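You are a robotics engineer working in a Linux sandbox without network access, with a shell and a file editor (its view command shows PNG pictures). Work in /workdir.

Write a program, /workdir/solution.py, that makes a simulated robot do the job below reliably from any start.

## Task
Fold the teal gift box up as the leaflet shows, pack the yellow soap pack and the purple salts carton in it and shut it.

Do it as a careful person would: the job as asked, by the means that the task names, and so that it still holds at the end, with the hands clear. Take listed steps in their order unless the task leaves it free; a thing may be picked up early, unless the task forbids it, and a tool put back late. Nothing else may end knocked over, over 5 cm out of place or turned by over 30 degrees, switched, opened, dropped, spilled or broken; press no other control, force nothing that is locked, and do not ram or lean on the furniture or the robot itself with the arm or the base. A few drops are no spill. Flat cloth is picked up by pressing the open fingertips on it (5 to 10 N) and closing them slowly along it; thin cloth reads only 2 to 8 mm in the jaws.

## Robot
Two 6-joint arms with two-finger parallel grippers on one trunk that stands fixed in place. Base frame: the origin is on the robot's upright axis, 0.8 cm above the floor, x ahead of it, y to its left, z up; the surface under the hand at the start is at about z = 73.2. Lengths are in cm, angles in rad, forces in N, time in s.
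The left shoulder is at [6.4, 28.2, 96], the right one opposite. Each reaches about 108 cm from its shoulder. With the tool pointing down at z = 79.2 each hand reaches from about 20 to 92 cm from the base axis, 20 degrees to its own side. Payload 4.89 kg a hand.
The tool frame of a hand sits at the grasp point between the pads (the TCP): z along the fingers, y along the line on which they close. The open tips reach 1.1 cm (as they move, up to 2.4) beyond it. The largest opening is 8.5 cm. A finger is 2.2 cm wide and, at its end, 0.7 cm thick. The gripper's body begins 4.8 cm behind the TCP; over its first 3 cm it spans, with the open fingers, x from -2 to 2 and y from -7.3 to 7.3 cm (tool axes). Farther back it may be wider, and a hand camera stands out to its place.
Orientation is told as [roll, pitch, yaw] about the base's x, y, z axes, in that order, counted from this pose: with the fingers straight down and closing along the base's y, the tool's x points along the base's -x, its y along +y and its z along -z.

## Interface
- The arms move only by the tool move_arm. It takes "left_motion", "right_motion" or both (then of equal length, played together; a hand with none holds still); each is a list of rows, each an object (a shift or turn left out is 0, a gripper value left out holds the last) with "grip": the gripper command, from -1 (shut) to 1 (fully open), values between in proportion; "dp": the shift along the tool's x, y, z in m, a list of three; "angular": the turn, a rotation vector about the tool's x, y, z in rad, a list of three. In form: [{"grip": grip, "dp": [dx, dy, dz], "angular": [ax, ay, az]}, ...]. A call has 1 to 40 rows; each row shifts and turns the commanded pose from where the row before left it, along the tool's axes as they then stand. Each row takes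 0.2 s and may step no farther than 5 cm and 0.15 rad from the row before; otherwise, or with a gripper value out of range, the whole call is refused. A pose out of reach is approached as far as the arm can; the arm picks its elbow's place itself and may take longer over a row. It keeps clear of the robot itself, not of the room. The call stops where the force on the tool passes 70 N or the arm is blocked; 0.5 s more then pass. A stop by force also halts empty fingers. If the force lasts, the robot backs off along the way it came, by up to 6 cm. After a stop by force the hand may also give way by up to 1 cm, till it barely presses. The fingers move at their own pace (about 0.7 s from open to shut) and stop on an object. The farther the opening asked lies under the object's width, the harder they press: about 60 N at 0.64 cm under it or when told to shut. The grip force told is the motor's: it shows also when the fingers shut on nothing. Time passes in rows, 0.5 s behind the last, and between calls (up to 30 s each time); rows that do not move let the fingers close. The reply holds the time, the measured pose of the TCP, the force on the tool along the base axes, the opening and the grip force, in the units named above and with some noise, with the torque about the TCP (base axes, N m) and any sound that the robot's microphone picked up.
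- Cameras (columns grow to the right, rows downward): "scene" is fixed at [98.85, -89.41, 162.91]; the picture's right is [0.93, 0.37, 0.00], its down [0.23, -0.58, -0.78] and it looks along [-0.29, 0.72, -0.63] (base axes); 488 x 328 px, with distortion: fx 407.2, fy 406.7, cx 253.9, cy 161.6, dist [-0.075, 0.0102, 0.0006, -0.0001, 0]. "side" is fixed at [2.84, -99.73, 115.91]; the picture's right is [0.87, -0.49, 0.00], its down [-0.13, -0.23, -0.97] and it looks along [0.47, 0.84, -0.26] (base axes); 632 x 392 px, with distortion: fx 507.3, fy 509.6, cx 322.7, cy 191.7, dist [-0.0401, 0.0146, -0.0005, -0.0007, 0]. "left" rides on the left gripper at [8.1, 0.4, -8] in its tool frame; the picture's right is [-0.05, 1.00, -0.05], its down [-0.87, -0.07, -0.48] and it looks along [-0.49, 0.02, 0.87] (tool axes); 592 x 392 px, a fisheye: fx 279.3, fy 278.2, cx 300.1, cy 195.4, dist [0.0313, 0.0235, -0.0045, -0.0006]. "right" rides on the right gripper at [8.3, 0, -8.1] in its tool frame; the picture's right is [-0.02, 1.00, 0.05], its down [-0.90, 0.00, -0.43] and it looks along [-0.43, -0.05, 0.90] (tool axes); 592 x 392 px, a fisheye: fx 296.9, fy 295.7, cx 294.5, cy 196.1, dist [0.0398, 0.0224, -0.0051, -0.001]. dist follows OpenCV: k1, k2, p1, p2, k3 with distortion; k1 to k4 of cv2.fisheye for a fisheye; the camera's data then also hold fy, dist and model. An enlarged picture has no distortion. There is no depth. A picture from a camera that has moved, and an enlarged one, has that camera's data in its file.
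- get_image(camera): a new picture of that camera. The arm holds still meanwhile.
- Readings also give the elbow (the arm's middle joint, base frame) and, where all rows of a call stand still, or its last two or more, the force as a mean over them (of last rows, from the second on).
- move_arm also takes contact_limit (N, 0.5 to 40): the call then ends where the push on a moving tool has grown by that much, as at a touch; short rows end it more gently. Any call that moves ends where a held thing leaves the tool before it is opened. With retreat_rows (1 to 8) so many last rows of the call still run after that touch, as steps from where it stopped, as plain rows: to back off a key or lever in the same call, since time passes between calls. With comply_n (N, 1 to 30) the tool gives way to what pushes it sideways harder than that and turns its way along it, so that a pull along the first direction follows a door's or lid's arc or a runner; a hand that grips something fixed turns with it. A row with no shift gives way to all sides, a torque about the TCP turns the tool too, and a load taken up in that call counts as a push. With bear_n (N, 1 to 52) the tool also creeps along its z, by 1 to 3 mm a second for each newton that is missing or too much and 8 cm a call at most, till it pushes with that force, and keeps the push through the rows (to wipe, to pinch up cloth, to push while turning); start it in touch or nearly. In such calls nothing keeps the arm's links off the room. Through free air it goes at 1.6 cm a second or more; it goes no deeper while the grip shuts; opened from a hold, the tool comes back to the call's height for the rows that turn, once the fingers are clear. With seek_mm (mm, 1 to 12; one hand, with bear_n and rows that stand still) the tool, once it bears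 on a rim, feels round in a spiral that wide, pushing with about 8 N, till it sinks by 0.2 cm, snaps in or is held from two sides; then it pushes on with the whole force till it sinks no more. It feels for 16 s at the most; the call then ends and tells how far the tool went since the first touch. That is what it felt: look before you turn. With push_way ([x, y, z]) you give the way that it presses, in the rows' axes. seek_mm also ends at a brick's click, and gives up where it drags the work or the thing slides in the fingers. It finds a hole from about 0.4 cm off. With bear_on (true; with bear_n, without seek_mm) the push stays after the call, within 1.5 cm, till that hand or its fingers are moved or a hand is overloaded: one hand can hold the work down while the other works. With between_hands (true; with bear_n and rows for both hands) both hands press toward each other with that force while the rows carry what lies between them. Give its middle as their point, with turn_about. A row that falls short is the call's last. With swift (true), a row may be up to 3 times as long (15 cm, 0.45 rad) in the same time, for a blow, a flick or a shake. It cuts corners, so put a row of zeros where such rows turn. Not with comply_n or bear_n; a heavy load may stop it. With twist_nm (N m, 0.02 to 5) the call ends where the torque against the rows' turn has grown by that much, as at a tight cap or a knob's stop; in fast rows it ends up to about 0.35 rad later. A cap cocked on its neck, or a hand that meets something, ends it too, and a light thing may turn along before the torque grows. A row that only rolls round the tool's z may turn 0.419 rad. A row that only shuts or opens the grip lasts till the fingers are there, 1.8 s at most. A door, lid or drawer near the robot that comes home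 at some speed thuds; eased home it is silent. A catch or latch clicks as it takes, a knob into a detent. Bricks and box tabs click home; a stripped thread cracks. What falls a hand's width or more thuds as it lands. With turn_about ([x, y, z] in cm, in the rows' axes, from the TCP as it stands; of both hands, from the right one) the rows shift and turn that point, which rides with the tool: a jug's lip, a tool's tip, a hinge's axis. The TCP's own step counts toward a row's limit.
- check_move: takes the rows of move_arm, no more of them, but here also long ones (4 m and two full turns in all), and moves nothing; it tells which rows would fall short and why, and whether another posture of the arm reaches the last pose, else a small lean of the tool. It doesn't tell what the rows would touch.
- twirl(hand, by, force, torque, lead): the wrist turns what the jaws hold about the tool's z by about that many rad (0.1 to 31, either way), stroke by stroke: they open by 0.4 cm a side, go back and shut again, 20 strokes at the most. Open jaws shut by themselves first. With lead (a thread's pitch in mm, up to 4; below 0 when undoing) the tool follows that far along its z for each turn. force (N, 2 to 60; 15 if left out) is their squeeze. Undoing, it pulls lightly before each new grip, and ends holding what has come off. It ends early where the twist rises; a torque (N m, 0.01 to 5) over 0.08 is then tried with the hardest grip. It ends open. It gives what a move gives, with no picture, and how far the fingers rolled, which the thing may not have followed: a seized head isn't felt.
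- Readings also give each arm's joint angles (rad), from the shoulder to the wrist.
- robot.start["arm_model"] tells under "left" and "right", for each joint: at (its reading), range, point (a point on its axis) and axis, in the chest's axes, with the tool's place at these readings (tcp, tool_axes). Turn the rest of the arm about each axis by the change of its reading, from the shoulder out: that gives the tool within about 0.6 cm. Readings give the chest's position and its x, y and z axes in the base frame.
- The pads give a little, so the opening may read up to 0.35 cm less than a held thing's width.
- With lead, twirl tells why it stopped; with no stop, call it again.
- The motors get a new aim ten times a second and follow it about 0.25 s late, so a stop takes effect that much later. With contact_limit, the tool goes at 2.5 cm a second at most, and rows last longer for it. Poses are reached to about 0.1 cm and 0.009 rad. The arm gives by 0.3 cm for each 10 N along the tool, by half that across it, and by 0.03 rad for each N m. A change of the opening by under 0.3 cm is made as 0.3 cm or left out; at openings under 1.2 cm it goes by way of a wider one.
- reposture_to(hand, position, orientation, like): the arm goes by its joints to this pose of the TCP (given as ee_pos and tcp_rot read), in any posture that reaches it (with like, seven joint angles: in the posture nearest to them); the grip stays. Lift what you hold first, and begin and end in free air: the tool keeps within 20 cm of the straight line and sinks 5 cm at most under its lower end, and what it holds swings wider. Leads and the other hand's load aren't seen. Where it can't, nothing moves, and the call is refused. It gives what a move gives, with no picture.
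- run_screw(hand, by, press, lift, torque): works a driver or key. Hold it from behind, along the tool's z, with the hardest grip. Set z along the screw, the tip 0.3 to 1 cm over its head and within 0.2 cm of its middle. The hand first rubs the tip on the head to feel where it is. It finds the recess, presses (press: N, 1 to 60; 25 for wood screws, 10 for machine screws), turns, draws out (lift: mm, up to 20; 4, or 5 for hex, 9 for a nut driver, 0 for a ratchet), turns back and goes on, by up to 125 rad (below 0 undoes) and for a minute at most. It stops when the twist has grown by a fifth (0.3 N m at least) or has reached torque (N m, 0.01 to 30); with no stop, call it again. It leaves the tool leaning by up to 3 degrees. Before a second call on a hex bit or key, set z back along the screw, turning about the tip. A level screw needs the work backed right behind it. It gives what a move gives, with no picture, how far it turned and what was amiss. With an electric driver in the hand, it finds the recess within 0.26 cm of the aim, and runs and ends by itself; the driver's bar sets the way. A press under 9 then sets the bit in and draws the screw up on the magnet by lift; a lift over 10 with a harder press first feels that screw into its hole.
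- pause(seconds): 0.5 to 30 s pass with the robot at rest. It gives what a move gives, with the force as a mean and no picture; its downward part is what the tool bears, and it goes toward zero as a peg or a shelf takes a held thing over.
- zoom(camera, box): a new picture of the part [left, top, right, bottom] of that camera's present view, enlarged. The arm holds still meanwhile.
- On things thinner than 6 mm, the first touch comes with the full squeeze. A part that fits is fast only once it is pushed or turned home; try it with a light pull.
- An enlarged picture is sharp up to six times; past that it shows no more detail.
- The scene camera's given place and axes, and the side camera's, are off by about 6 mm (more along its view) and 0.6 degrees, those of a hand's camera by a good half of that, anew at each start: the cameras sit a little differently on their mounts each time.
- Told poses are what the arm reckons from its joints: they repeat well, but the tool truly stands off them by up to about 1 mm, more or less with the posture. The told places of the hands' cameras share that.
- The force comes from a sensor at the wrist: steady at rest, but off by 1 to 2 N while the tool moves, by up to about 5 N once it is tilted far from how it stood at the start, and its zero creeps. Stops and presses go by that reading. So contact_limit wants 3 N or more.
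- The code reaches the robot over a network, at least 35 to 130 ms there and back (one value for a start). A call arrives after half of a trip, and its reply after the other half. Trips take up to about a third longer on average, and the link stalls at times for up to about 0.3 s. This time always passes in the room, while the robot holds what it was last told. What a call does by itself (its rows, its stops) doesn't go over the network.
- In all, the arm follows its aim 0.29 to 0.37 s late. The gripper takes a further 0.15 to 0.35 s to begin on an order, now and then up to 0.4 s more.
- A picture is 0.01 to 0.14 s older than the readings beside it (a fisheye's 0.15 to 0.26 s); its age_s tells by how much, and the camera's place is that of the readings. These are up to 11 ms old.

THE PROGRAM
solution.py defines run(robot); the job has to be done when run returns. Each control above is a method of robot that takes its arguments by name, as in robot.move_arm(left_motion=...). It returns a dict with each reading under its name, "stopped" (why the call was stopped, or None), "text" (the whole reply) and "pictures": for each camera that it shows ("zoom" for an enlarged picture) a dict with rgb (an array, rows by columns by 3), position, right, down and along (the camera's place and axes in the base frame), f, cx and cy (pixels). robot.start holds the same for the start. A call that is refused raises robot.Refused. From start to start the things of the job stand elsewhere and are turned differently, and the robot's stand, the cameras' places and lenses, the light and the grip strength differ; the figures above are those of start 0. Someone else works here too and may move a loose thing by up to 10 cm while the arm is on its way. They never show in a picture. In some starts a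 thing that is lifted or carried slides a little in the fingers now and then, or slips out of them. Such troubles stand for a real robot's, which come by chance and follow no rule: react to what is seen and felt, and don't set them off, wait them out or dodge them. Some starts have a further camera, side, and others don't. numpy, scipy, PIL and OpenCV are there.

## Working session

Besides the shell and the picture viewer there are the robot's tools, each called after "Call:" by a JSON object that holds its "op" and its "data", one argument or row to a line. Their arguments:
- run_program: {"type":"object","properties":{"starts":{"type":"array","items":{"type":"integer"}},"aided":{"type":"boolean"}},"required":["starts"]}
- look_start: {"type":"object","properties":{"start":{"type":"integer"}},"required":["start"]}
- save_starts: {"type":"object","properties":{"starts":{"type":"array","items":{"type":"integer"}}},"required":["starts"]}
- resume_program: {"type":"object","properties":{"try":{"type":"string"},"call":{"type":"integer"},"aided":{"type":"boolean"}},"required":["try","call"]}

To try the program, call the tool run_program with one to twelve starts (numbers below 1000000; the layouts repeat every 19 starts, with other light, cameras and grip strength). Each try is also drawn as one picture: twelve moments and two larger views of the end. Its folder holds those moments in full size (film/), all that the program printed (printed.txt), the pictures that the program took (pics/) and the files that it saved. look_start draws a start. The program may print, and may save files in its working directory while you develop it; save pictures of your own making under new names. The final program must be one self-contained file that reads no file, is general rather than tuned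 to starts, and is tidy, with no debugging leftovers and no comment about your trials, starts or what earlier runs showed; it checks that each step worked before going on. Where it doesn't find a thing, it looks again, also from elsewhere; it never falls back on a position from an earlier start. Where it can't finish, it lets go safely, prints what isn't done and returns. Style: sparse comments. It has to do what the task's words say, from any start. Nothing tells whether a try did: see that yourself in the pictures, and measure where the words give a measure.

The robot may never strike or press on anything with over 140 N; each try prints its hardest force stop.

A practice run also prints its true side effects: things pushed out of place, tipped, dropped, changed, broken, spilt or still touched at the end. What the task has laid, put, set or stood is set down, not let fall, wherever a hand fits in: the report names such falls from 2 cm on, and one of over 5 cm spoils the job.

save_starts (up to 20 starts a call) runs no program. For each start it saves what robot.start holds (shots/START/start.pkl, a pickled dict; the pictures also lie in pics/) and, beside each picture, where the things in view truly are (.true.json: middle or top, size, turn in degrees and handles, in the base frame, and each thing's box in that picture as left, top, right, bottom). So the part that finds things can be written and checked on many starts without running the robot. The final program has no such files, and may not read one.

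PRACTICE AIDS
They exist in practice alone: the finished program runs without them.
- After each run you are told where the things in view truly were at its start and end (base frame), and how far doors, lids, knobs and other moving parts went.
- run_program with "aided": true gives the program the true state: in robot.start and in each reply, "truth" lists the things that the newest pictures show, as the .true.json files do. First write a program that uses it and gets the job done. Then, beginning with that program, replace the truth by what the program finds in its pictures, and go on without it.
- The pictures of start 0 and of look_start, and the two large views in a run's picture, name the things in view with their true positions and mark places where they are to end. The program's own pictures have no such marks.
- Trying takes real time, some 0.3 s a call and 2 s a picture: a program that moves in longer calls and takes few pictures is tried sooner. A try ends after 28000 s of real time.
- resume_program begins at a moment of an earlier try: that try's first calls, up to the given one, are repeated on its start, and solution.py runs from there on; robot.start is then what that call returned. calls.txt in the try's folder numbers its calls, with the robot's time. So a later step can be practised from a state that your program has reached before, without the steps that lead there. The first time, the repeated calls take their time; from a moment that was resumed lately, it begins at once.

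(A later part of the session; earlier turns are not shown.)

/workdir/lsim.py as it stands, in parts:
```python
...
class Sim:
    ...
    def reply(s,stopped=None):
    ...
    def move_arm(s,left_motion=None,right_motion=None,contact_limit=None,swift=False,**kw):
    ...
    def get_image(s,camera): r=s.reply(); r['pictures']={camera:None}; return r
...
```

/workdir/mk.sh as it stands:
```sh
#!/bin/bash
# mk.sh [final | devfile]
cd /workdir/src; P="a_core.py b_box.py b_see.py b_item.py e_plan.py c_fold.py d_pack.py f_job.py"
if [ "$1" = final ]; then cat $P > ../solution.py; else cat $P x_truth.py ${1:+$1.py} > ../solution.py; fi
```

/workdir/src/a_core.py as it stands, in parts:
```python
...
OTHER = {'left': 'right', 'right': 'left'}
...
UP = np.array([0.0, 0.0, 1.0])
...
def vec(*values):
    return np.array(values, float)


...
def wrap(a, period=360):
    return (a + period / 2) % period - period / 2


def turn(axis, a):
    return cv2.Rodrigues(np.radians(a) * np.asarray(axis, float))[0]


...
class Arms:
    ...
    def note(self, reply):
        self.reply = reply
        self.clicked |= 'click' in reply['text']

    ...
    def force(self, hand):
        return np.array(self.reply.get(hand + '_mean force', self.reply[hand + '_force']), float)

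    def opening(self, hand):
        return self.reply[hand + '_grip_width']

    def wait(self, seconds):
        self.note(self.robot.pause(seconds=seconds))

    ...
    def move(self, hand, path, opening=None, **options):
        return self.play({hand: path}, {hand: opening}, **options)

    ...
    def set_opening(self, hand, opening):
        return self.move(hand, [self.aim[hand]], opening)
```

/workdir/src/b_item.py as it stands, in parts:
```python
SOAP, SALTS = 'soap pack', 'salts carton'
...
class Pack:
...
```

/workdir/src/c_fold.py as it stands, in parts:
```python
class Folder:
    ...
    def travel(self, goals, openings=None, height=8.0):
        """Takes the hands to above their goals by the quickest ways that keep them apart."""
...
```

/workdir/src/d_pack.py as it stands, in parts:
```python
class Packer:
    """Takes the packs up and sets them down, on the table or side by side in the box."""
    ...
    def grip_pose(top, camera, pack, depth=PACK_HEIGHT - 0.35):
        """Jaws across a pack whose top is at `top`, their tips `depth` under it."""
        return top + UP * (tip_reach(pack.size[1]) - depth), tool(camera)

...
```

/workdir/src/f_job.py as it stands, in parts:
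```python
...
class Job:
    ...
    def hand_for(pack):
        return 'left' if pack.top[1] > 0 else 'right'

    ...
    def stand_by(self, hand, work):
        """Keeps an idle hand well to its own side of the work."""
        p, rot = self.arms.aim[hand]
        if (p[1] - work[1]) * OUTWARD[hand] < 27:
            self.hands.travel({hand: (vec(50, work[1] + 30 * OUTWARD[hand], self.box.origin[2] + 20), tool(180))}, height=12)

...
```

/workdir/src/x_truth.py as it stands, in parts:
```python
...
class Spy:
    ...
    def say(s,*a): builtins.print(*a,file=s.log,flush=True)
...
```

Call:
{"op": "run_program", "data": {
  "starts": [18,17,71],
  "aided": true
}}

```text
start 18: the program ran to its end; ended at 208 s after 152 calls; force stops 0; side effects: gift salts broken; the hand isn't clear of gift salts; picture: runs/054_start18/film.png
truly, at the start (base frame, cm): teal gift box middle [49.8, 6.8, 74.4], turned 162.0 degrees; yellow soap pack middle [48.9, -29.3, 75.2], turned -82.0 degrees; teal gift box inside top [49.7, 6.6, 74.6], turned 162.0 degrees; purple salts carton middle [51.2, 44.6, 75.2], turned -91.0 degrees; teal gift box left back ear middle [56.0, -6.0, 74.4], turned to 0.0 degrees (shut 90.0, open 0.0); teal gift box left lid wing middle [51.9, -15.4, 74.4], turned to 0.0 degrees (shut 90.0, open 0.0); teal gift box back wall middle [46.6, -3.1, 74.4], turned to -0.0 degrees (shut 90.0, open 0.0); teal gift box lid middle [43.7, -12.4, 74.4], turned to 0.0 degrees (shut 90.0, open 0.0); teal gift box left side middle [59.1, 3.8, 74.4], turned to -0.0 degrees (shut 90.0, open 0.0); teal gift box lid flap middle [40.9, -21.3, 74.4], turned to 0.0 degrees (shut 90.0, open 0.0); teal gift box right lid wing middle [35.3,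 -10.1, 74.4], turned to 0.0 degrees (shut 90.0, open 0.0); teal gift box right back ear middle [37.3, -0.1, 74.4], turned to 0.0 degrees (shut 90.0, open 0.0); towel middle [71.1, 52.9, 76.9], its own corners [[72.2, 43.6, 74.6], [77.3, 52.7, 74.6], [75.6, 64.4, 74.6], [66.3, 44.8, 77.6]], 20% lying open; teal gift box inner wall middle [54.7, 22.3, 74.4], turned to 0.0 degrees (shut 90.0, open 0.0); teal gift box left front ear middle [62.2, 13.6, 74.4], turned to -0.0 degrees (shut 90.0, open 0.0); teal gift box right side middle [40.4, 9.7, 74.4], turned to -0.0 degrees (shut 90.0, open 0.0)
truly, at the end (base frame, cm): teal gift box middle [49.8, 6.8, 74.4], turned 162.0 degrees; yellow soap pack middle [48.9, -29.3, 75.2], turned -82.0 degrees; teal gift box inside top [49.7, 6.6, 74.6], turned 162.0 degrees; purple salts carton middle [51.2, 44.5, 75.2], turned -91.0 degrees; towel middle [71.1, 52.9, 76.9], its own corners [[72.2, 43.6, 74.6], [77.3, 52.7, 74.6], [75.6, 64.4, 74.6], [66.3, 44.8, 77.6]], 20% lying open; teal gift box inner wall middle [54.7, 22.3, 74.4], turned to 0.0 degrees (shut 90.0, open 0.0); teal gift box left back ear middle [56.0, -6.0, 74.4], turned to 0.0 degrees (shut 90.0, open 0.0); teal gift box wall top middle [53.8, 19.4, 74.4], turned to -0.0 degrees (shut 90.0, open 0.0); teal gift box left lid wing middle [51.9, -15.4, 74.4], turned to 0.0 degrees (shut 90.0, open 0.0); teal gift box right front ear middle [43.5, 19.5, 74.4], turned to -0.0 degrees (shut 90.0, open 0.0); teal gift box back wall middle [46.6, -3.1, 74.4], turned to -0.0 degrees (shut 90.0, open 0.0); teal gift box lid middle [43.7, -12.4, 74.4], turned to 0.0 degrees (shut 90.0, open 0.0); teal gift box front wall middle [52.9, 16.6, 74.4], turned to -0.0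 degrees (shut 90.0, open 0.0); teal gift box left side middle [59.1, 3.8, 74.4], turned to -0.0 degrees (shut 90.0, open 0.0); teal gift box lid flap middle [40.9, -21.3, 74.4], turned to 0.0 degrees (shut 90.0, open 0.0); teal gift box right lid wing middle [35.3, -10.1, 74.4], turned to 0.0 degrees (shut 90.0, open 0.0)
truly, parts that move: teal gift box left back ear turns from 90 (shut) to 0 (open) degrees: 0 at the start, 0 to 0 on the way, 0 at the end; teal gift box left lid wing turns from 90 (shut) to 0 (open) degrees: 0 at the start, 0 to 0 on the way, 0 at the end; teal gift box back wall turns from 90 (shut) to 0 (open) degrees: -0 at the start, -0 to -0 on the way, -0 at the end; teal gift box lid turns from 90 (shut) to 0 (open) degrees: 0 at the start, 0 to 0 on the way, 0 at the end; teal gift box left side turns from 90 (shut) to 0 (open) degrees: -0 at the start, -0 to -0 on the way, -0 at the end; teal gift box lid flap turns from 90 (shut) to 0 (open) degrees: 0 at the start, 0 to 0 on the way, 0 at the end; teal gift box right lid wing turns from 90 (shut) to 0 (open) degrees: 0 at the start, 0 to 0 on the way, 0 at the end; teal gift box right back ear turns from 90 (shut) to 0 (open) degrees: 0 at the start, 0 to 0 on the way, 0 at the end

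start 17: the program ran to its end; ended at 209 s after 152 calls; force stops 0; side effects: gift salts broken; the hand isn't clear of gift salts; picture: runs/054_start17/film.png
truly, at the start (base frame, cm): teal gift box middle [65.7, 1.5, 74.5], turned 0.0 degrees; yellow soap pack middle [55.1, 37.6, 75.3], turned -71.0 degrees; teal gift box inside top [65.7, 1.7, 74.7], turned 0.0 degrees; purple salts carton middle [57.9, -28.4, 75.3], turned -80.0 degrees; teal gift box left lid wing middle [56.9, 21.9, 74.5], turned to 0.0 degrees (shut 90.0, open 0.0); teal gift box lid middle [65.6, 21.6, 74.5], turned to 0.0 degrees (shut 90.0, open 0.0); teal gift box lid flap middle [65.6, 30.9, 74.5], turned to 0.0 degrees (shut 90.0, open 0.0); teal gift box left back ear middle [55.9, 11.7, 74.5], turned to 0.0 degrees (shut 90.0, open 0.0); teal gift box back wall middle [65.7, 11.8, 74.5], turned to -0.0 degrees (shut 90.0, open 0.0); teal gift box left front ear middle [56.0, -8.8, 74.5], turned to -0.0 degrees (shut 90.0, open 0.0); teal gift box right lid wing middle [74.3, 22.0, 74.5], turned to 0.0 degrees (shut 90.0, open 0.0); teal gift box inner wall middle [65.8, -14.8, 74.5], turned to 0.0 degrees (shut 90.0, open 0.0); teal gift box wall top middle [65.8, -11.8, 74.5], turned to -0.0 degrees (shut 90.0, open 0.0); teal gift box front wall middle [65.8, -8.8, 74.5], turned to -0.0 degrees (shut 90.0, open 0.0); teal gift box right back ear middle [75.5, 11.8, 74.5], turned to 0.0 degrees (shut 90.0, open 0.0); teal gift box left side middle [55.9, 1.4, 74.5], turned to -0.0 degrees (shut 90.0, open 0.0)
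truly, at the end (base frame, cm): teal gift box middle [65.7, 1.5, 74.5], turned 0.0 degrees; yellow soap pack middle [55.1, 37.6, 75.3], turned -71.0 degrees; teal gift box inside top [65.7, 1.7, 74.7], turned 0.0 degrees; purple salts carton middle [57.9, -28.5, 75.3], turned -80.0 degrees; teal gift box inner wall middle [65.8, -14.8, 74.5], turned to 0.0 degrees (shut 90.0, open 0.0); teal gift box wall top middle [65.8, -11.8, 74.5], turned to -0.0 degrees (shut 90.0, open 0.0); teal gift box left front ear middle [56.0, -8.8, 74.5], turned to -0.0 degrees (shut 90.0, open 0.0); teal gift box front wall middle [65.8, -8.8, 74.5], turned to -0.0 degrees (shut 90.0, open 0.0); teal gift box left lid wing middle [56.9, 21.9, 74.5], turned to 0.0 degrees (shut 90.0, open 0.0); teal gift box lid middle [65.6, 21.6, 74.5], turned to 0.0 degrees (shut 90.0, open 0.0); teal gift box lid flap middle [65.6, 30.9, 74.5], turned to 0.0 degrees (shut 90.0, open 0.0); teal gift box right front ear middle [75.6, -8.7, 74.5], turned to -0.0 degrees (shut 90.0, open 0.0); teal gift box left back ear middle [55.9, 11.7, 74.5], turned to 0.0 degrees (shut 90.0, open 0.0); yellow t-shirt middle [83.9, -39.3, 78.2], its own corners (two of the hem, then the upper outer ends) [[92.0, -37.8, 74.9], [85.0, -39.5, 74.9], [78.7, -29.4, 74.9], [90.3, -46.2, 74.9]], the middle of its top edge [75.3, -37.5, 75.1], 20% lying open; white washing tub middle [84.2, -38.2, 77.8], turned 95.0 degrees; teal gift box back wall middle [65.7, 11.8, 74.5], turned to -0.0 degrees (shut 90.0, open 0.0)
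truly, parts that move: teal gift box left lid wing turns from 90 (shut) to 0 (open) degrees: 0 at the start, 0 to 0 on the way, 0 at the end; teal gift box lid turns from 90 (shut) to 0 (open) degrees: 0 at the start, 0 to 0 on the way, 0 at the end; teal gift box lid flap turns from 90 (shut) to 0 (open) degrees: 0 at the start, 0 to 0 on the way, 0 at the end; teal gift box left back ear turns from 90 (shut) to 0 (open) degrees: 0 at the start, 0 to 0 on the way, 0 at the end; teal gift box back wall turns from 90 (shut) to 0 (open) degrees: -0 at the start, -0 to -0 on the way, -0 at the end; teal gift box left front ear turns from 90 (shut) to 0 (open) degrees: -0 at the start, -0 to -0 on the way, -0 at the end; teal gift box right lid wing turns from 90 (shut) to 0 (open) degrees: 0 at the start, 0 to 0 on the way, 0 at the end; teal gift box inner wall turns from 90 (shut) to 0 (open) degrees: 0 at the start, 0 to 0 on the way, 0 at the end

start 71: the program ran to its end; ended at 188 s after 152 calls; force stops 0; side effects: gift salts broken; the hand isn't clear of gift salts; picture: runs/054_start71/film.png
truly, at the start (base frame, cm): teal gift box middle [69.7, 3.9, 74.6], turned 49.0 degrees; yellow soap pack middle [70.4, -29.0, 75.4], turned 150.0 degrees; teal gift box inside top [69.6, 4.0, 74.7], turned 49.0 degrees; purple salts carton middle [71.3, 39.5, 75.4], turned -20.0 degrees; teal gift box right lid wing middle [59.8, 23.8, 74.6], turned to 0.0 degrees (shut 90.0, open 0.0); teal gift box lid middle [54.4, 17.0, 74.6], turned to 0.0 degrees (shut 90.0, open 0.0); teal gift box lid flap middle [47.3, 23.0, 74.6], turned to 0.0 degrees (shut 90.0, open 0.0); teal gift box right back ear middle [68.3, 18.0, 74.6], turned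 to 0.0 degrees (shut 90.0, open 0.0); teal gift box back wall middle [61.9, 10.6, 74.6], turned to -0.0 degrees (shut 90.0, open 0.0); teal gift box left lid wing middle [48.5, 10.6, 74.6], turned to 0.0 degrees (shut 90.0, open 0.0); teal gift box left back ear middle [55.5, 3.1, 74.6], turned to 0.0 degrees (shut 90.0, open 0.0); yellow t-shirt middle [91.7, -42.0, 78.2], its own corners (two of the hem, then the upper outer ends) [[99.9, -41.2, 74.9], [92.8, -42.4, 74.9], [87.3, -31.8, 74.9], [97.5, -49.4, 74.9]], the middle of its top edge [83.2, -39.6, 75.1], 20% lying open; teal gift box right side middle [76.1, 11.4, 74.6], turned to -0.0 degrees (shut 90.0, open 0.0); teal gift box left front ear middle [71.1, -10.2, 74.6], turned to -0.0 degrees (shut 90.0, open 0.0); white washing tub middle [92.1, -41.0, 77.9], turned 90.0 degrees; teal gift box left side middle [63.3, -3.6, 74.6], turned to -0.0 degrees (shut 90.0, open 0.0)
truly, at the end (base frame, cm): teal gift box middle [69.7, 3.9, 74.6], turned 49.0 degrees; yellow soap pack middle [70.4, -29.0, 75.4], turned 150.0 degrees; teal gift box inside top [69.6, 4.0, 74.7], turned 49.0 degrees; purple salts carton middle [71.3, 39.5, 75.4], turned -20.0 degrees; towel middle [87.5, 48.1, 77.0], its own corners [[88.1, 38.8, 74.7], [93.7, 47.6, 74.7], [92.8, 59.4, 74.7], [82.2, 40.4, 77.7]], 20% lying open; teal gift box right lid wing middle [59.8, 23.8, 74.6], turned to 0.0 degrees (shut 90.0, open 0.0); teal gift box right back ear middle [68.3, 18.0, 74.6], turned to 0.0 degrees (shut 90.0, open 0.0); teal gift box lid middle [54.4, 17.0, 74.6], turned to 0.0 degrees (shut 90.0, open 0.0); teal gift box right side middle [76.1, 11.4, 74.6], turned to -0.0 degrees (shut 90.0, open 0.0); teal gift box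 lid flap middle [47.3, 23.0, 74.6], turned to 0.0 degrees (shut 90.0, open 0.0); teal gift box back wall middle [61.9, 10.6, 74.6], turned to -0.0 degrees (shut 90.0, open 0.0); yellow t-shirt middle [91.7, -42.0, 78.2], its own corners (two of the hem, then the upper outer ends) [[99.9, -41.2, 74.9], [92.8, -42.4, 74.9], [87.3, -31.8, 74.9], [97.5, -49.4, 74.9]], the middle of its top edge [83.2, -39.6, 75.1], 20% lying open; teal gift box left front ear middle [71.1, -10.2, 74.6], turned to -0.0 degrees (shut 90.0, open 0.0); white washing tub middle [92.1, -41.0, 77.9], turned 90.0 degrees; teal gift box left lid wing middle [48.5, 10.6, 74.6], turned to 0.0 degrees (shut 90.0, open 0.0); teal gift box right front ear middle [83.9, 4.7, 74.6], turned to -0.0 degrees (shut 90.0, open 0.0)
truly, parts that move: teal gift box right lid wing turns from 90 (shut) to 0 (open) degrees: 0 at the start, 0 to 0 on the way, 0 at the end; teal gift box lid turns from 90 (shut) to 0 (open) degrees: 0 at the start, 0 to 0 on the way, 0 at the end; teal gift box lid flap turns from 90 (shut) to 0 (open) degrees: 0 at the start, 0 to 0 on the way, 0 at the end; teal gift box right back ear turns from 90 (shut) to 0 (open) degrees: 0 at the start, 0 to 0 on the way, 0 at the end; teal gift box back wall turns from 90 (shut) to 0 (open) degrees: -0 at the start, -0 to -0 on the way, -0 at the end; teal gift box left lid wing turns from 90 (shut) to 0 (open) degrees: 0 at the start, 0 to 0 on the way, 0 at the end; teal gift box left back ear turns from 90 (shut) to 0 (open) degrees: 0 at the start, 0 to 0 on the way, 0 at the end; teal gift box right side turns from 90 (shut) to 0 (open) degrees: -0 at the start, -0 to -0 on the way, -0 at the end
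```

```bash
cd /workdir && for d in runs/054*; do echo $d; grep ask $d/log.txt | cut -c1-170; done
```

```text
runs/054_start17
ask 4.9 up 0 from 5.25 5.01/2 4.95/3 5.01/2 4.95/3
ask 4.9 up 0 from 5.8 5.01/1 4.95/4 5.01/1 4.95/4
ask 4.9 up 1.0 from 5.25 5.01/1 4.95/3 4.95/2 4.95/3
ask 4.9 up 1.0 from 5.8 4.95/1 4.95/3 4.95/1 4.95/4
ask 4.85 up 0 from 5.25 4.92/4 4.92/4 4.92/5 4.92/4
ask 4.85 up 0 from 5.8 4.92/5 4.92/4 4.92/5 4.92/4
ask 4.85 up 1.0 from 5.25 4.92/4 4.92/4 4.92/4 4.92/5
ask 4.85 up 1.0 from 5.8 4.92/4 4.92/4 4.92/4 4.92/5
ask 4.8 up 0 from 5.25 4.92/5 4.92/5 4.92/5 4.92/4
ask 4.8 up 0 from 5.8 4.92/4 4.92/5 4.92/4 4.92/5
ask 4.8 up 1.0 from 5.25 4.92/5 4.92/4 4.92/5 4.92/5
ask 4.8 up 1.0 from 5.8 4.92/5 4.92/5 4.92/5 4.92/5
ask 4.75 up 0 from 5.25 4.92/8 4.80/0CRACK 4.77/0 4.77/0
ask 4.75 up 0 from 5.8 4.77/0 4.77/0 4.77/0 4.77/0
ask 4.75 up 1.0 from 5.25 4.77/0 4.77/0 4.77/0 4.77/0
ask 4.75 up 1.0 from 5.8 4.77/0 4.77/0 4.77/0 4.77/0
runs/054_start18
ask 4.9 up 0 from 5.25 4.97/2 4.97/4 4.97/2 4.97/5
ask 4.9 up 0 from 5.8 4.97/2 4.97/4 4.97/2 4.97/5
ask 4.9 up 1.0 from 5.25 4.97/2 4.97/5 4.97/2 4.97/5
ask 4.9 up 1.0 from 5.8 4.97/2 4.97/5 4.97/2 4.97/4
ask 4.85 up 0 from 5.25 4.91/6 4.97/2 4.91/5 4.91/6
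ask 4.85 up 0 from 5.8 4.91/0LEFTCRACK 4.91/0 4.91/0 4.91/0
ask 4.85 up 1.0 from 5.25 4.91/0 4.91/0 4.91/0 4.91/0
ask 4.85 up 1.0 from 5.8 4.91/0 4.91/0 4.91/0 4.91/0
ask 4.8 up 0 from 5.25 4.81/0 4.81/0 4.81/0 4.81/0
ask 4.8 up 0 from 5.8 4.81/0 4.81/0 4.81/0 4.81/0
ask 4.8 up 1.0 from 5.25 4.81/0 4.81/0 4.81/0 4.81/0
ask 4.8 up 1.0 from 5.8 4.81/0 4.81/0 4.81/0 4.81/0
ask 4.75 up 0 from 5.25 4.81/0 4.81/0 4.81/0 4.81/0
ask 4.75 up 0 from 5.8 4.81/0 4.81/0 4.81/0 4.81/0
ask 4.75 up 1.0 from 5.25 4.81/0 4.81/0 4.81/0 4.81/0
ask 4.75 up 1.0 from 5.8 4.81/0 4.81/0 4.81/0 4.81/0
runs/054_start71
ask 4.9 up 0 from 5.25 4.95/2 4.99/1 4.95/4 4.95/2
ask 4.9 up 0 from 5.8 4.99/2 4.95/4 4.95/2 4.95/1
ask 4.9 up 1.0 from 5.25 4.91/4 4.95/2 4.95/1 4.91/4
ask 4.9 up 1.0 from 5.8 4.95/2 4.95/1 4.91/4 4.95/2
ask 4.85 up 0 from 5.25 4.91/5 4.91/6 4.88/0LEFTCRACK 4.88/0
ask 4.85 up 0 from 5.8 4.88/0 4.88/0 4.88/0 4.88/0
ask 4.85 up 1.0 from 5.25 4.88/0 4.88/0 4.88/0 4.88/0
ask 4.85 up 1.0 from 5.8 4.88/0 4.88/0 4.88/0 4.88/0
ask 4.8 up 0 from 5.25 4.76/0 4.76/0 4.76/0 4.76/0
ask 4.8 up 0 from 5.8 4.76/0 4.76/0 4.76/0 4.76/0
ask 4.8 up 1.0 from 5.25 4.80/0 4.80/0 4.76/0 4.80/0
ask 4.8 up 1.0 from 5.8 4.80/0 4.80/0 4.80/0 4.80/0
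ask 4.75 up 0 from 5.25 4.80/0 4.80/0 4.80/0 4.76/0
ask 4.75 up 0 from 5.8 4.76/0 4.76/0 4.76/0 4.76/0
ask 4.75 up 1.0 from 5.25 4.76/0 4.76/0 4.76/0 4.76/0
ask 4.75 up 1.0 from 5.8 4.76/0 4.76/0 4.76/0 4.76/0
```

```bash
cd /workdir
cat > src/t_sq.py <<'E'

def dev(spy):
    job=Job(spy); arms=job.arms; t=spy.th['purple salts carton']
    top=np.array(t['centre'],float)+UP*0.95; job.box.origin[2]=top[2]-1.9
    pack=Pack(SALTS,top,t['yaw'],vec(10,5)); hand=job.hand_for(pack); hands=job.hands
    p,rot=Packer.grip_pose(top,180+wrap(pack.yaw,180),pack)
    job.stand_by(OTHER[hand],top)
    hands.travel({hand:(p,rot)},{hand:7.2},height=9)
    spy.quiet=True
    def where():
        spy.get_image(camera=hand); t=spy.th['purple salts carton']; return np.array(t['centre'],float),t
    def rd(): return '%.2f/%.1f'%(arms.opening(hand),arms.reply[hand+'_grip_force'])+('LEFT' if 'left the' in arms.reply['text'] else '')+('CRACK' if 'crack' in arms.reply['text'] else '')
    def close(ask): arms.note(spy.move_arm(**{hand+'_motion':[{'grip':float(2*ask/8.5-1)}]}))
    for k in range(10):
        for _ in range(2 if k==0 else 1):
            c,t=where(); p,rot=Packer.grip_pose(np.r_[c[:2],top[2]],180+wrap(t['yaw'],180),pack)
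            arms.move(hand,[(p+UP*2.5,rot)],7.2,step=2)
        p=p+UP*(k%2)
        arms.move(hand,[(p,rot,0.5)],7.2,step=2)
        ask=4.97; o=[]
        while ask>4.6:
            close(ask+0.35); close(ask); o.append('%.2f:'%ask+rd())
            if arms.reply[hand+'_grip_force']>(2.5 if k<6 else 1.5): break
            ask-=0.02
        arms.wait(0.5); f0=arms.force(hand)[2]; o.append('|')
        for path in ([(p+UP*1.5,rot,1.5)],[(p+vec(-8,0,1.5),turn(UP,30)@rot),(p+UP*1.5,rot)]):
            arms.move(hand,path,step=2.5,loaded=True); o.append(rd())
        arms.wait(1); c1,t=where(); o.append('W%.1f'%(f0-arms.force(hand)[2])); o.append(c1-c-UP*1.5); o.append(t['tilt'])
        arms.move(hand,[(p,rot,0.5)]); arms.set_opening(hand,5.8); arms.move(hand,[(p+UP*2.5,rot)],7.2)
        spy.say('try',k,*o)
E
./mk.sh t_sq
```

```text
(no output)
```

Call:
{"op": "run_program", "data": {
  "starts": [18,17,71,19,3],
  "aided": true
}}

```text
start 18: the program ran to its end; ended at 248 s after 183 calls; force stops 0; side effects: none; picture: runs/055_start18/film.png
truly, at the start (base frame, cm): teal gift box middle [49.8, 6.8, 74.4], turned 162.0 degrees; yellow soap pack middle [48.9, -29.3, 75.2], turned -82.0 degrees; teal gift box inside top [49.7, 6.6, 74.6], turned 162.0 degrees; purple salts carton middle [51.2, 44.6, 75.2], turned -91.0 degrees; teal gift box left back ear middle [56.0, -6.0, 74.4], turned to 0.0 degrees (shut 90.0, open 0.0); teal gift box left lid wing middle [51.9, -15.4, 74.4], turned to 0.0 degrees (shut 90.0, open 0.0); teal gift box back wall middle [46.6, -3.1, 74.4], turned to -0.0 degrees (shut 90.0, open 0.0); teal gift box lid middle [43.7, -12.4, 74.4], turned to 0.0 degrees (shut 90.0, open 0.0); teal gift box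 left side middle [59.1, 3.8, 74.4], turned to -0.0 degrees (shut 90.0, open 0.0); teal gift box lid flap middle [40.9, -21.3, 74.4], turned to 0.0 degrees (shut 90.0, open 0.0); teal gift box right lid wing middle [35.3, -10.1, 74.4], turned to 0.0 degrees (shut 90.0, open 0.0); teal gift box right back ear middle [37.3, -0.1, 74.4], turned to 0.0 degrees (shut 90.0, open 0.0); towel middle [71.1, 52.9, 76.9], its own corners [[72.2, 43.6, 74.6], [77.3, 52.7, 74.6], [75.6, 64.4, 74.6], [66.3, 44.8, 77.6]], 20% lying open; teal gift box inner wall middle [54.7, 22.3, 74.4], turned to 0.0 degrees (shut 90.0, open 0.0); teal gift box left front ear middle [62.2, 13.6, 74.4], turned to -0.0 degrees (shut 90.0, open 0.0); teal gift box right side middle [40.4, 9.7, 74.4], turned to -0.0 degrees (shut 90.0, open 0.0)
truly, at the end (base frame, cm): teal gift box middle [49.8, 6.8, 74.4], turned 162.0 degrees; yellow soap pack middle [48.9, -29.3, 75.2], turned -82.0 degrees; teal gift box inside top [49.7, 6.6, 74.6], turned 162.0 degrees; purple salts carton middle [51.2, 44.7, 75.2], turned -91.0 degrees; towel middle [71.1, 52.9, 76.9], its own corners [[72.2, 43.6, 74.6], [77.3, 52.7, 74.6], [75.6, 64.4, 74.6], [66.3, 44.8, 77.6]], 20% lying open; teal gift box inner wall middle [54.7, 22.3, 74.4], turned to 0.0 degrees (shut 90.0, open 0.0); teal gift box left back ear middle [56.0, -6.0, 74.4], turned to 0.0 degrees (shut 90.0, open 0.0); teal gift box left lid wing middle [51.9, -15.4, 74.4], turned to 0.0 degrees (shut 90.0, open 0.0); teal gift box wall top middle [53.8, 19.4, 74.4], turned to -0.0 degrees (shut 90.0, open 0.0); teal gift box right front ear middle [43.5, 19.5, 74.4], turned to -0.0 degrees (shut 90.0, open 0.0); teal gift box back wall middle [46.6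, -3.1, 74.4], turned to -0.0 degrees (shut 90.0, open 0.0); teal gift box lid middle [43.7, -12.4, 74.4], turned to 0.0 degrees (shut 90.0, open 0.0); teal gift box left side middle [59.1, 3.8, 74.4], turned to -0.0 degrees (shut 90.0, open 0.0); teal gift box front wall middle [52.9, 16.6, 74.4], turned to -0.0 degrees (shut 90.0, open 0.0); teal gift box lid flap middle [40.9, -21.3, 74.4], turned to 0.0 degrees (shut 90.0, open 0.0); teal gift box right lid wing middle [35.3, -10.1, 74.4], turned to 0.0 degrees (shut 90.0, open 0.0)
truly, parts that move: teal gift box left back ear turns from 90 (shut) to 0 (open) degrees: 0 at the start, 0 to 0 on the way, 0 at the end; teal gift box left lid wing turns from 90 (shut) to 0 (open) degrees: 0 at the start, 0 to 0 on the way, 0 at the end; teal gift box back wall turns from 90 (shut) to 0 (open) degrees: -0 at the start, -0 to -0 on the way, -0 at the end; teal gift box lid turns from 90 (shut) to 0 (open) degrees: 0 at the start, 0 to 0 on the way, 0 at the end; teal gift box left side turns from 90 (shut) to 0 (open) degrees: -0 at the start, -0 to -0 on the way, -0 at the end; teal gift box lid flap turns from 90 (shut) to 0 (open) degrees: 0 at the start, 0 to 0 on the way, 0 at the end; teal gift box right lid wing turns from 90 (shut) to 0 (open) degrees: 0 at the start, 0 to 0 on the way, 0 at the end; teal gift box right back ear turns from 90 (shut) to 0 (open) degrees: 0 at the start, 0 to 0 on the way, 0 at the end

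start 17: the program ran to its end; ended at 264 s after 195 calls; force stops 0; side effects: none; picture: runs/055_start17/film.png
truly, at the start (base frame, cm): teal gift box middle [65.7, 1.5, 74.5], turned 0.0 degrees; yellow soap pack middle [55.1, 37.6, 75.3], turned -71.0 degrees; teal gift box inside top [65.7, 1.7, 74.7], turned 0.0 degrees; purple salts carton middle [57.9, -28.4, 75.3], turned -80.0 degrees; teal gift box left lid wing middle [56.9, 21.9, 74.5], turned to 0.0 degrees (shut 90.0, open 0.0); teal gift box lid middle [65.6, 21.6, 74.5], turned to 0.0 degrees (shut 90.0, open 0.0); teal gift box lid flap middle [65.6, 30.9, 74.5], turned to 0.0 degrees (shut 90.0, open 0.0); teal gift box left back ear middle [55.9, 11.7, 74.5], turned to 0.0 degrees (shut 90.0, open 0.0); teal gift box back wall middle [65.7, 11.8, 74.5], turned to -0.0 degrees (shut 90.0, open 0.0); teal gift box left front ear middle [56.0, -8.8, 74.5], turned to -0.0 degrees (shut 90.0, open 0.0); teal gift box right lid wing middle [74.3, 22.0, 74.5], turned to 0.0 degrees (shut 90.0, open 0.0); teal gift box inner wall middle [65.8, -14.8, 74.5], turned to 0.0 degrees (shut 90.0, open 0.0); teal gift box wall top middle [65.8, -11.8, 74.5], turned to -0.0 degrees (shut 90.0, open 0.0); teal gift box front wall middle [65.8, -8.8, 74.5], turned to -0.0 degrees (shut 90.0, open 0.0); teal gift box right back ear middle [75.5, 11.8, 74.5], turned to 0.0 degrees (shut 90.0, open 0.0); teal gift box left side middle [55.9, 1.4, 74.5], turned to -0.0 degrees (shut 90.0, open 0.0)
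truly, at the end (base frame, cm): teal gift box middle [65.7, 1.5, 74.5], turned 0.0 degrees; yellow soap pack middle [55.1, 37.6, 75.3], turned -71.0 degrees; teal gift box inside top [65.7, 1.7, 74.7], turned 0.0 degrees; purple salts carton middle [61.4, -33.1, 75.3], turned -79.0 degrees; teal gift box inner wall middle [65.8, -14.8, 74.5], turned to 0.0 degrees (shut 90.0, open 0.0); teal gift box wall top middle [65.8, -11.8, 74.5], turned to -0.0 degrees (shut 90.0, open 0.0); yellow t-shirt middle [83.9, -39.3, 78.2], its own corners (two of the hem, then the upper outer ends) [[92.0, -37.8, 74.9], [85.0, -39.5, 74.9], [78.7, -29.4, 74.9], [90.3, -46.2, 74.9]], the middle of its top edge [75.3, -37.5, 75.1], 20% lying open; white washing tub middle [84.2, -38.2, 77.8], turned 95.0 degrees; teal gift box left lid wing middle [56.9, 21.9, 74.5], turned to 0.0 degrees (shut 90.0, open 0.0); teal gift box front wall middle [65.8, -8.8, 74.5], turned to -0.0 degrees (shut 90.0, open 0.0); teal gift box left front ear middle [56.0, -8.8, 74.5], turned to -0.0 degrees (shut 90.0, open 0.0); teal gift box lid middle [65.6, 21.6, 74.5], turned to 0.0 degrees (shut 90.0, open 0.0); teal gift box lid flap middle [65.6, 30.9, 74.5], turned to 0.0 degrees (shut 90.0, open 0.0); teal gift box left back ear middle [55.9, 11.7, 74.5], turned to 0.0 degrees (shut 90.0, open 0.0); teal gift box back wall middle [65.7, 11.8, 74.5], turned to -0.0 degrees (shut 90.0, open 0.0); teal gift box right front ear middle [75.6, -8.7, 74.5], turned to -0.0 degrees (shut 90.0, open 0.0)
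truly, parts that move: teal gift box left lid wing turns from 90 (shut) to 0 (open) degrees: 0 at the start, 0 to 0 on the way, 0 at the end; teal gift box lid turns from 90 (shut) to 0 (open) degrees: 0 at the start, 0 to 0 on the way, 0 at the end; teal gift box lid flap turns from 90 (shut) to 0 (open) degrees: 0 at the start, 0 to 0 on the way, 0 at the end; teal gift box left back ear turns from 90 (shut) to 0 (open) degrees: 0 at the start, 0 to 0 on the way, 0 at the end; teal gift box back wall turns from 90 (shut) to 0 (open) degrees: -0 at the start, -0 to -0 on the way, -0 at the end; teal gift box left front ear turns from 90 (shut) to 0 (open) degrees: -0 at the start, -0 to -0 on the way, -0 at the end; teal gift box right lid wing turns from 90 (shut) to 0 (open) degrees: 0 at the start, 0 to 0 on the way, 0 at the end; teal gift box inner wall turns from 90 (shut) to 0 (open) degrees: 0 at the start, 0 to 0 on the way, 0 at the end

start 71: the program ran to its end; ended at 239 s after 191 calls; force stops 0; side effects: none; picture: runs/055_start71/film.png
truly, at the start (base frame, cm): teal gift box middle [69.7, 3.9, 74.6], turned 49.0 degrees; yellow soap pack middle [70.4, -29.0, 75.4], turned 150.0 degrees; teal gift box inside top [69.6, 4.0, 74.7], turned 49.0 degrees; purple salts carton middle [71.3, 39.5, 75.4], turned -20.0 degrees; teal gift box right lid wing middle [59.8, 23.8, 74.6], turned to 0.0 degrees (shut 90.0, open 0.0); teal gift box lid middle [54.4, 17.0, 74.6], turned to 0.0 degrees (shut 90.0, open 0.0); teal gift box lid flap middle [47.3, 23.0, 74.6], turned to 0.0 degrees (shut 90.0, open 0.0); teal gift box right back ear middle [68.3, 18.0, 74.6], turned to 0.0 degrees (shut 90.0, open 0.0); teal gift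 box back wall middle [61.9, 10.6, 74.6], turned to -0.0 degrees (shut 90.0, open 0.0); teal gift box left lid wing middle [48.5, 10.6, 74.6], turned to 0.0 degrees (shut 90.0, open 0.0); teal gift box left back ear middle [55.5, 3.1, 74.6], turned to 0.0 degrees (shut 90.0, open 0.0); yellow t-shirt middle [91.7, -42.0, 78.2], its own corners (two of the hem, then the upper outer ends) [[99.9, -41.2, 74.9], [92.8, -42.4, 74.9], [87.3, -31.8, 74.9], [97.5, -49.4, 74.9]], the middle of its top edge [83.2, -39.6, 75.1], 20% lying open; teal gift box right side middle [76.1, 11.4, 74.6], turned to -0.0 degrees (shut 90.0, open 0.0); teal gift box left front ear middle [71.1, -10.2, 74.6], turned to -0.0 degrees (shut 90.0, open 0.0); white washing tub middle [92.1, -41.0, 77.9], turned 90.0 degrees; teal gift box left side middle [63.3, -3.6, 74.6], turned to -0.0 degrees (shut 90.0, open 0.0)
truly, at the end (base frame, cm): teal gift box middle [69.7, 3.9, 74.6], turned 49.0 degrees; yellow soap pack middle [70.4, -29.0, 75.4], turned 150.0 degrees; teal gift box inside top [69.6, 4.0, 74.7], turned 49.0 degrees; purple salts carton middle [71.5, 39.6, 75.4], turned -20.0 degrees; towel middle [87.5, 48.1, 77.0], its own corners [[88.1, 38.8, 74.7], [93.7, 47.6, 74.7], [92.8, 59.4, 74.7], [82.2, 40.4, 77.7]], 20% lying open; teal gift box right lid wing middle [59.8, 23.8, 74.6], turned to 0.0 degrees (shut 90.0, open 0.0); teal gift box right back ear middle [68.3, 18.0, 74.6], turned to 0.0 degrees (shut 90.0, open 0.0); teal gift box lid middle [54.4, 17.0, 74.6], turned to 0.0 degrees (shut 90.0, open 0.0); teal gift box right side middle [76.1, 11.4, 74.6], turned to -0.0 degrees (shut 90.0, open 0.0); teal gift box lid flap middle [47.3, 23.0, 74.6], turned to 0.0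 degrees (shut 90.0, open 0.0); teal gift box back wall middle [61.9, 10.6, 74.6], turned to -0.0 degrees (shut 90.0, open 0.0); yellow t-shirt middle [91.7, -42.0, 78.2], its own corners (two of the hem, then the upper outer ends) [[99.9, -41.2, 74.9], [92.8, -42.4, 74.9], [87.3, -31.8, 74.9], [97.5, -49.4, 74.9]], the middle of its top edge [83.2, -39.6, 75.1], 20% lying open; teal gift box left front ear middle [71.1, -10.2, 74.6], turned to -0.0 degrees (shut 90.0, open 0.0); white washing tub middle [92.1, -41.0, 77.9], turned 90.0 degrees; teal gift box right front ear middle [83.9, 4.7, 74.6], turned to -0.0 degrees (shut 90.0, open 0.0); teal gift box left lid wing middle [48.5, 10.6, 74.6], turned to 0.0 degrees (shut 90.0, open 0.0)
truly, parts that move: teal gift box right lid wing turns from 90 (shut) to 0 (open) degrees: 0 at the start, 0 to 0 on the way, 0 at the end; teal gift box lid turns from 90 (shut) to 0 (open) degrees: 0 at the start, 0 to 0 on the way, 0 at the end; teal gift box lid flap turns from 90 (shut) to 0 (open) degrees: 0 at the start, 0 to 0 on the way, 0 at the end; teal gift box right back ear turns from 90 (shut) to 0 (open) degrees: 0 at the start, 0 to 0 on the way, 0 at the end; teal gift box back wall turns from 90 (shut) to 0 (open) degrees: -0 at the start, -0 to -0 on the way, -0 at the end; teal gift box left lid wing turns from 90 (shut) to 0 (open) degrees: 0 at the start, 0 to 0 on the way, 0 at the end; teal gift box left back ear turns from 90 (shut) to 0 (open) degrees: 0 at the start, 0 to 0 on the way, 0 at the end; teal gift box right side turns from 90 (shut) to 0 (open) degrees: -0 at the start, -0 to -0 on the way, -0 at the end

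start 19: the program ran to its end; ended at 223 s after 167 calls; force stops 0; side effects: none; picture: runs/055_start19/film.png
truly, at the start (base frame, cm): teal gift box middle [67.9, 8.7, 73.4], turned 107.0 degrees; yellow soap pack middle [70.0, -27.1, 74.2], turned -119.0 degrees; teal gift box inside top [67.7, 8.7, 73.5], turned 107.0 degrees; purple salts carton middle [58.9, 42.5, 74.2], turned -157.0 degrees; teal gift box left lid wing middle [51.0, -5.7, 73.4], turned to 0.0 degrees (shut 90.0, open 0.0); teal gift box left back ear middle [61.0, -3.7, 73.4], turned to 0.0 degrees (shut 90.0, open 0.0); teal gift box lid middle [48.7, 2.7, 73.4], turned to 0.0 degrees (shut 90.0, open 0.0); teal gift box back wall middle [58.0, 5.6, 73.4], turned to -0.0 degrees (shut 90.0, open 0.0); teal gift box lid flap middle [39.8, -0.1, 73.4], turned to 0.0 degrees (shut 90.0, open 0.0); teal gift box left side middle [70.8, -0.6, 73.4], turned to -0.0 degrees (shut 90.0, open 0.0); teal gift box right lid wing middle [45.8, 10.9, 73.4], turned to 0.0 degrees (shut 90.0, open 0.0); teal gift box right side middle [64.9, 18.1, 73.4], turned to -0.0 degrees (shut 90.0, open 0.0); teal gift box right back ear middle [55.2, 15.0, 73.4], turned to 0.0 degrees (shut 90.0, open 0.0); teal gift box right front ear middle [74.7, 21.1, 73.4], turned to -0.0 degrees (shut 90.0, open 0.0); teal gift box left front ear middle [80.6, 2.4, 73.4], turned to -0.0 degrees (shut 90.0, open 0.0); teal gift box front wall middle [77.7, 11.8, 73.4], turned to -0.0 degrees (shut 90.0, open 0.0)
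truly, at the end (base frame, cm): teal gift box middle [67.9, 8.7, 73.4], turned 107.0 degrees; yellow soap pack middle [70.0, -27.1, 74.2], turned -119.0 degrees; teal gift box inside top [67.7, 8.7, 73.5], turned 107.0 degrees; purple salts carton middle [58.9, 42.4, 74.2], turned -157.0 degrees; teal gift box left lid wing middle [51.0, -5.7, 73.4], turned to 0.0 degrees (shut 90.0, open 0.0); teal gift box right side middle [64.9, 18.1, 73.4], turned to -0.0 degrees (shut 90.0, open 0.0); teal gift box left back ear middle [61.0, -3.7, 73.4], turned to 0.0 degrees (shut 90.0, open 0.0); teal gift box right front ear middle [74.7, 21.1, 73.4], turned to -0.0 degrees (shut 90.0, open 0.0); towel middle [84.0, 55.2, 75.8], its own corners [[85.1, 45.9, 73.5], [90.2, 55.0, 73.5], [88.6, 66.7, 73.5], [79.1, 47.1, 76.5]], 20% lying open; teal gift box right back ear middle [55.2, 15.0, 73.4], turned to 0.0 degrees (shut 90.0, open 0.0); teal gift box lid middle [48.7, 2.7, 73.4], turned to 0.0 degrees (shut 90.0, open 0.0); teal gift box back wall middle [58.0, 5.6, 73.4], turned to -0.0 degrees (shut 90.0, open 0.0); teal gift box lid flap middle [39.8, -0.1, 73.4], turned to 0.0 degrees (shut 90.0, open 0.0); teal gift box left side middle [70.8, -0.6, 73.4], turned to -0.0 degrees (shut 90.0, open 0.0); teal gift box right lid wing middle [45.8, 10.9, 73.4], turned to 0.0 degrees (shut 90.0, open 0.0); teal gift box front wall middle [77.7, 11.8, 73.4], turned to -0.0 degrees (shut 90.0, open 0.0)
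truly, parts that move: teal gift box left lid wing turns from 90 (shut) to 0 (open) degrees: 0 at the start, 0 to 0 on the way, 0 at the end; teal gift box left back ear turns from 90 (shut) to 0 (open) degrees: 0 at the start, 0 to 0 on the way, 0 at the end; teal gift box lid turns from 90 (shut) to 0 (open) degrees: 0 at the start, 0 to 0 on the way, 0 at the end; teal gift box back wall turns from 90 (shut) to 0 (open) degrees: -0 at the start, -0 to -0 on the way, -0 at the end; teal gift box lid flap turns from 90 (shut) to 0 (open) degrees: 0 at the start, 0 to 0 on the way, 0 at the end; teal gift box left side turns from 90 (shut) to 0 (open) degrees: -0 at the start, -0 to -0 on the way, -0 at the end; teal gift box right lid wing turns from 90 (shut) to 0 (open) degrees: 0 at the start, 0 to 0 on the way, 0 at the end; teal gift box right side turns from 90 (shut) to 0 (open) degrees: -0 at the start, -0 to -0 on the way, -0 at the end

start 3: the program ran to its end; ended at 259 s after 209 calls; force stops 0; side effects: none; picture: runs/055_start3/film.png
truly, at the start (base frame, cm): teal gift box middle [71.0, 6.4, 74.8], turned 103.0 degrees; yellow soap pack middle [70.8, 31.8, 75.6], turned -39.0 degrees; teal gift box inside top [70.8, 6.3, 75.0], turned 103.0 degrees; purple salts carton middle [66.6, -38.3, 75.6], turned -56.0 degrees; teal gift box right back ear middle [58.8, 13.6, 74.8], turned to 0.0 degrees (shut 90.0, open 0.0); teal gift box right side middle [68.8, 15.9, 74.8], turned to -0.0 degrees (shut 90.0, open 0.0); teal gift box right lid wing middle [49.1, 10.3, 74.8], turned to 0.0 degrees (shut 90.0, open 0.0); teal gift box back wall middle [60.9, 4.1, 74.8], turned to -0.0 degrees (shut 90.0, open 0.0); teal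 gift box right front ear middle [78.8, 18.2, 74.8], turned to -0.0 degrees (shut 90.0, open 0.0); teal gift box lid middle [51.3, 1.9, 74.8], turned to 0.0 degrees (shut 90.0, open 0.0); teal gift box front wall middle [81.0, 8.7, 74.8], turned to -0.0 degrees (shut 90.0, open 0.0); teal gift box wall top middle [83.9, 9.3, 74.8], turned to -0.0 degrees (shut 90.0, open 0.0); teal gift box left back ear middle [63.1, -5.5, 74.8], turned to 0.0 degrees (shut 90.0, open 0.0); teal gift box left side middle [73.1, -3.2, 74.8], turned to -0.0 degrees (shut 90.0, open 0.0); teal gift box inner wall middle [86.8, 10.0, 74.8], turned to 0.0 degrees (shut 90.0, open 0.0); teal gift box lid flap middle [42.2, -0.2, 74.8], turned to 0.0 degrees (shut 90.0, open 0.0)
truly, at the end (base frame, cm): teal gift box middle [71.0, 6.4, 74.8], turned 103.0 degrees; yellow soap pack middle [70.8, 31.8, 75.6], turned -39.0 degrees; teal gift box inside top [70.8, 6.3, 75.0], turned 103.0 degrees; purple salts carton middle [66.7, -38.3, 75.6], turned -56.0 degrees; yellow t-shirt middle [91.4, -46.0, 78.5], its own corners (two of the hem, then the upper outer ends) [[99.7, -45.1, 75.2], [92.6, -46.3, 75.2], [87.0, -35.7, 75.2], [97.2, -53.4, 75.2]], the middle of its top edge [83.0, -43.6, 75.4], 20% lying open; white washing tub middle [91.8, -45.0, 78.3], turned 90.0 degrees; teal gift box right back ear middle [58.8, 13.6, 74.8], turned to 0.0 degrees (shut 90.0, open 0.0); teal gift box right side middle [68.8, 15.9, 74.8], turned to -0.0 degrees (shut 90.0, open 0.0); teal gift box right lid wing middle [49.1, 10.3, 74.8], turned to 0.0 degrees (shut 90.0, open 0.0); teal gift box back wall middle [60.9, 4.1, 74.8], turned to -0.0 degrees (shut 90.0, open 0.0); teal gift box right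 front ear middle [78.8, 18.2, 74.8], turned to -0.0 degrees (shut 90.0, open 0.0); teal gift box left back ear middle [63.1, -5.5, 74.8], turned to 0.0 degrees (shut 90.0, open 0.0); teal gift box lid middle [51.3, 1.9, 74.8], turned to 0.0 degrees (shut 90.0, open 0.0); teal gift box front wall middle [81.0, 8.7, 74.8], turned to -0.0 degrees (shut 90.0, open 0.0); teal gift box left lid wing middle [53.0, -6.7, 74.8], turned to 0.0 degrees (shut 90.0, open 0.0); teal gift box left side middle [73.1, -3.2, 74.8], turned to -0.0 degrees (shut 90.0, open 0.0)
truly, parts that move: teal gift box right back ear turns from 90 (shut) to 0 (open) degrees: 0 at the start, 0 to 0 on the way, 0 at the end; teal gift box right side turns from 90 (shut) to 0 (open) degrees: -0 at the start, -0 to -0 on the way, -0 at the end; teal gift box right lid wing turns from 90 (shut) to 0 (open) degrees: 0 at the start, 0 to 0 on the way, 0 at the end; teal gift box back wall turns from 90 (shut) to 0 (open) degrees: -0 at the start, -0 to -0 on the way, -0 at the end; teal gift box right front ear turns from 90 (shut) to 0 (open) degrees: -0 at the start, -0 to -0 on the way, -0 at the end; teal gift box lid turns from 90 (shut) to 0 (open) degrees: 0 at the start, 0 to 0 on the way, 0 at the end; teal gift box front wall turns from 90 (shut) to 0 (open) degrees: -0 at the start, -0 to -0 on the way, -0 at the end; teal gift box wall top turns from 90 (shut) to 0 (open) degrees: -0 at the start, -0 to -0 on the way, -0 at the end
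```

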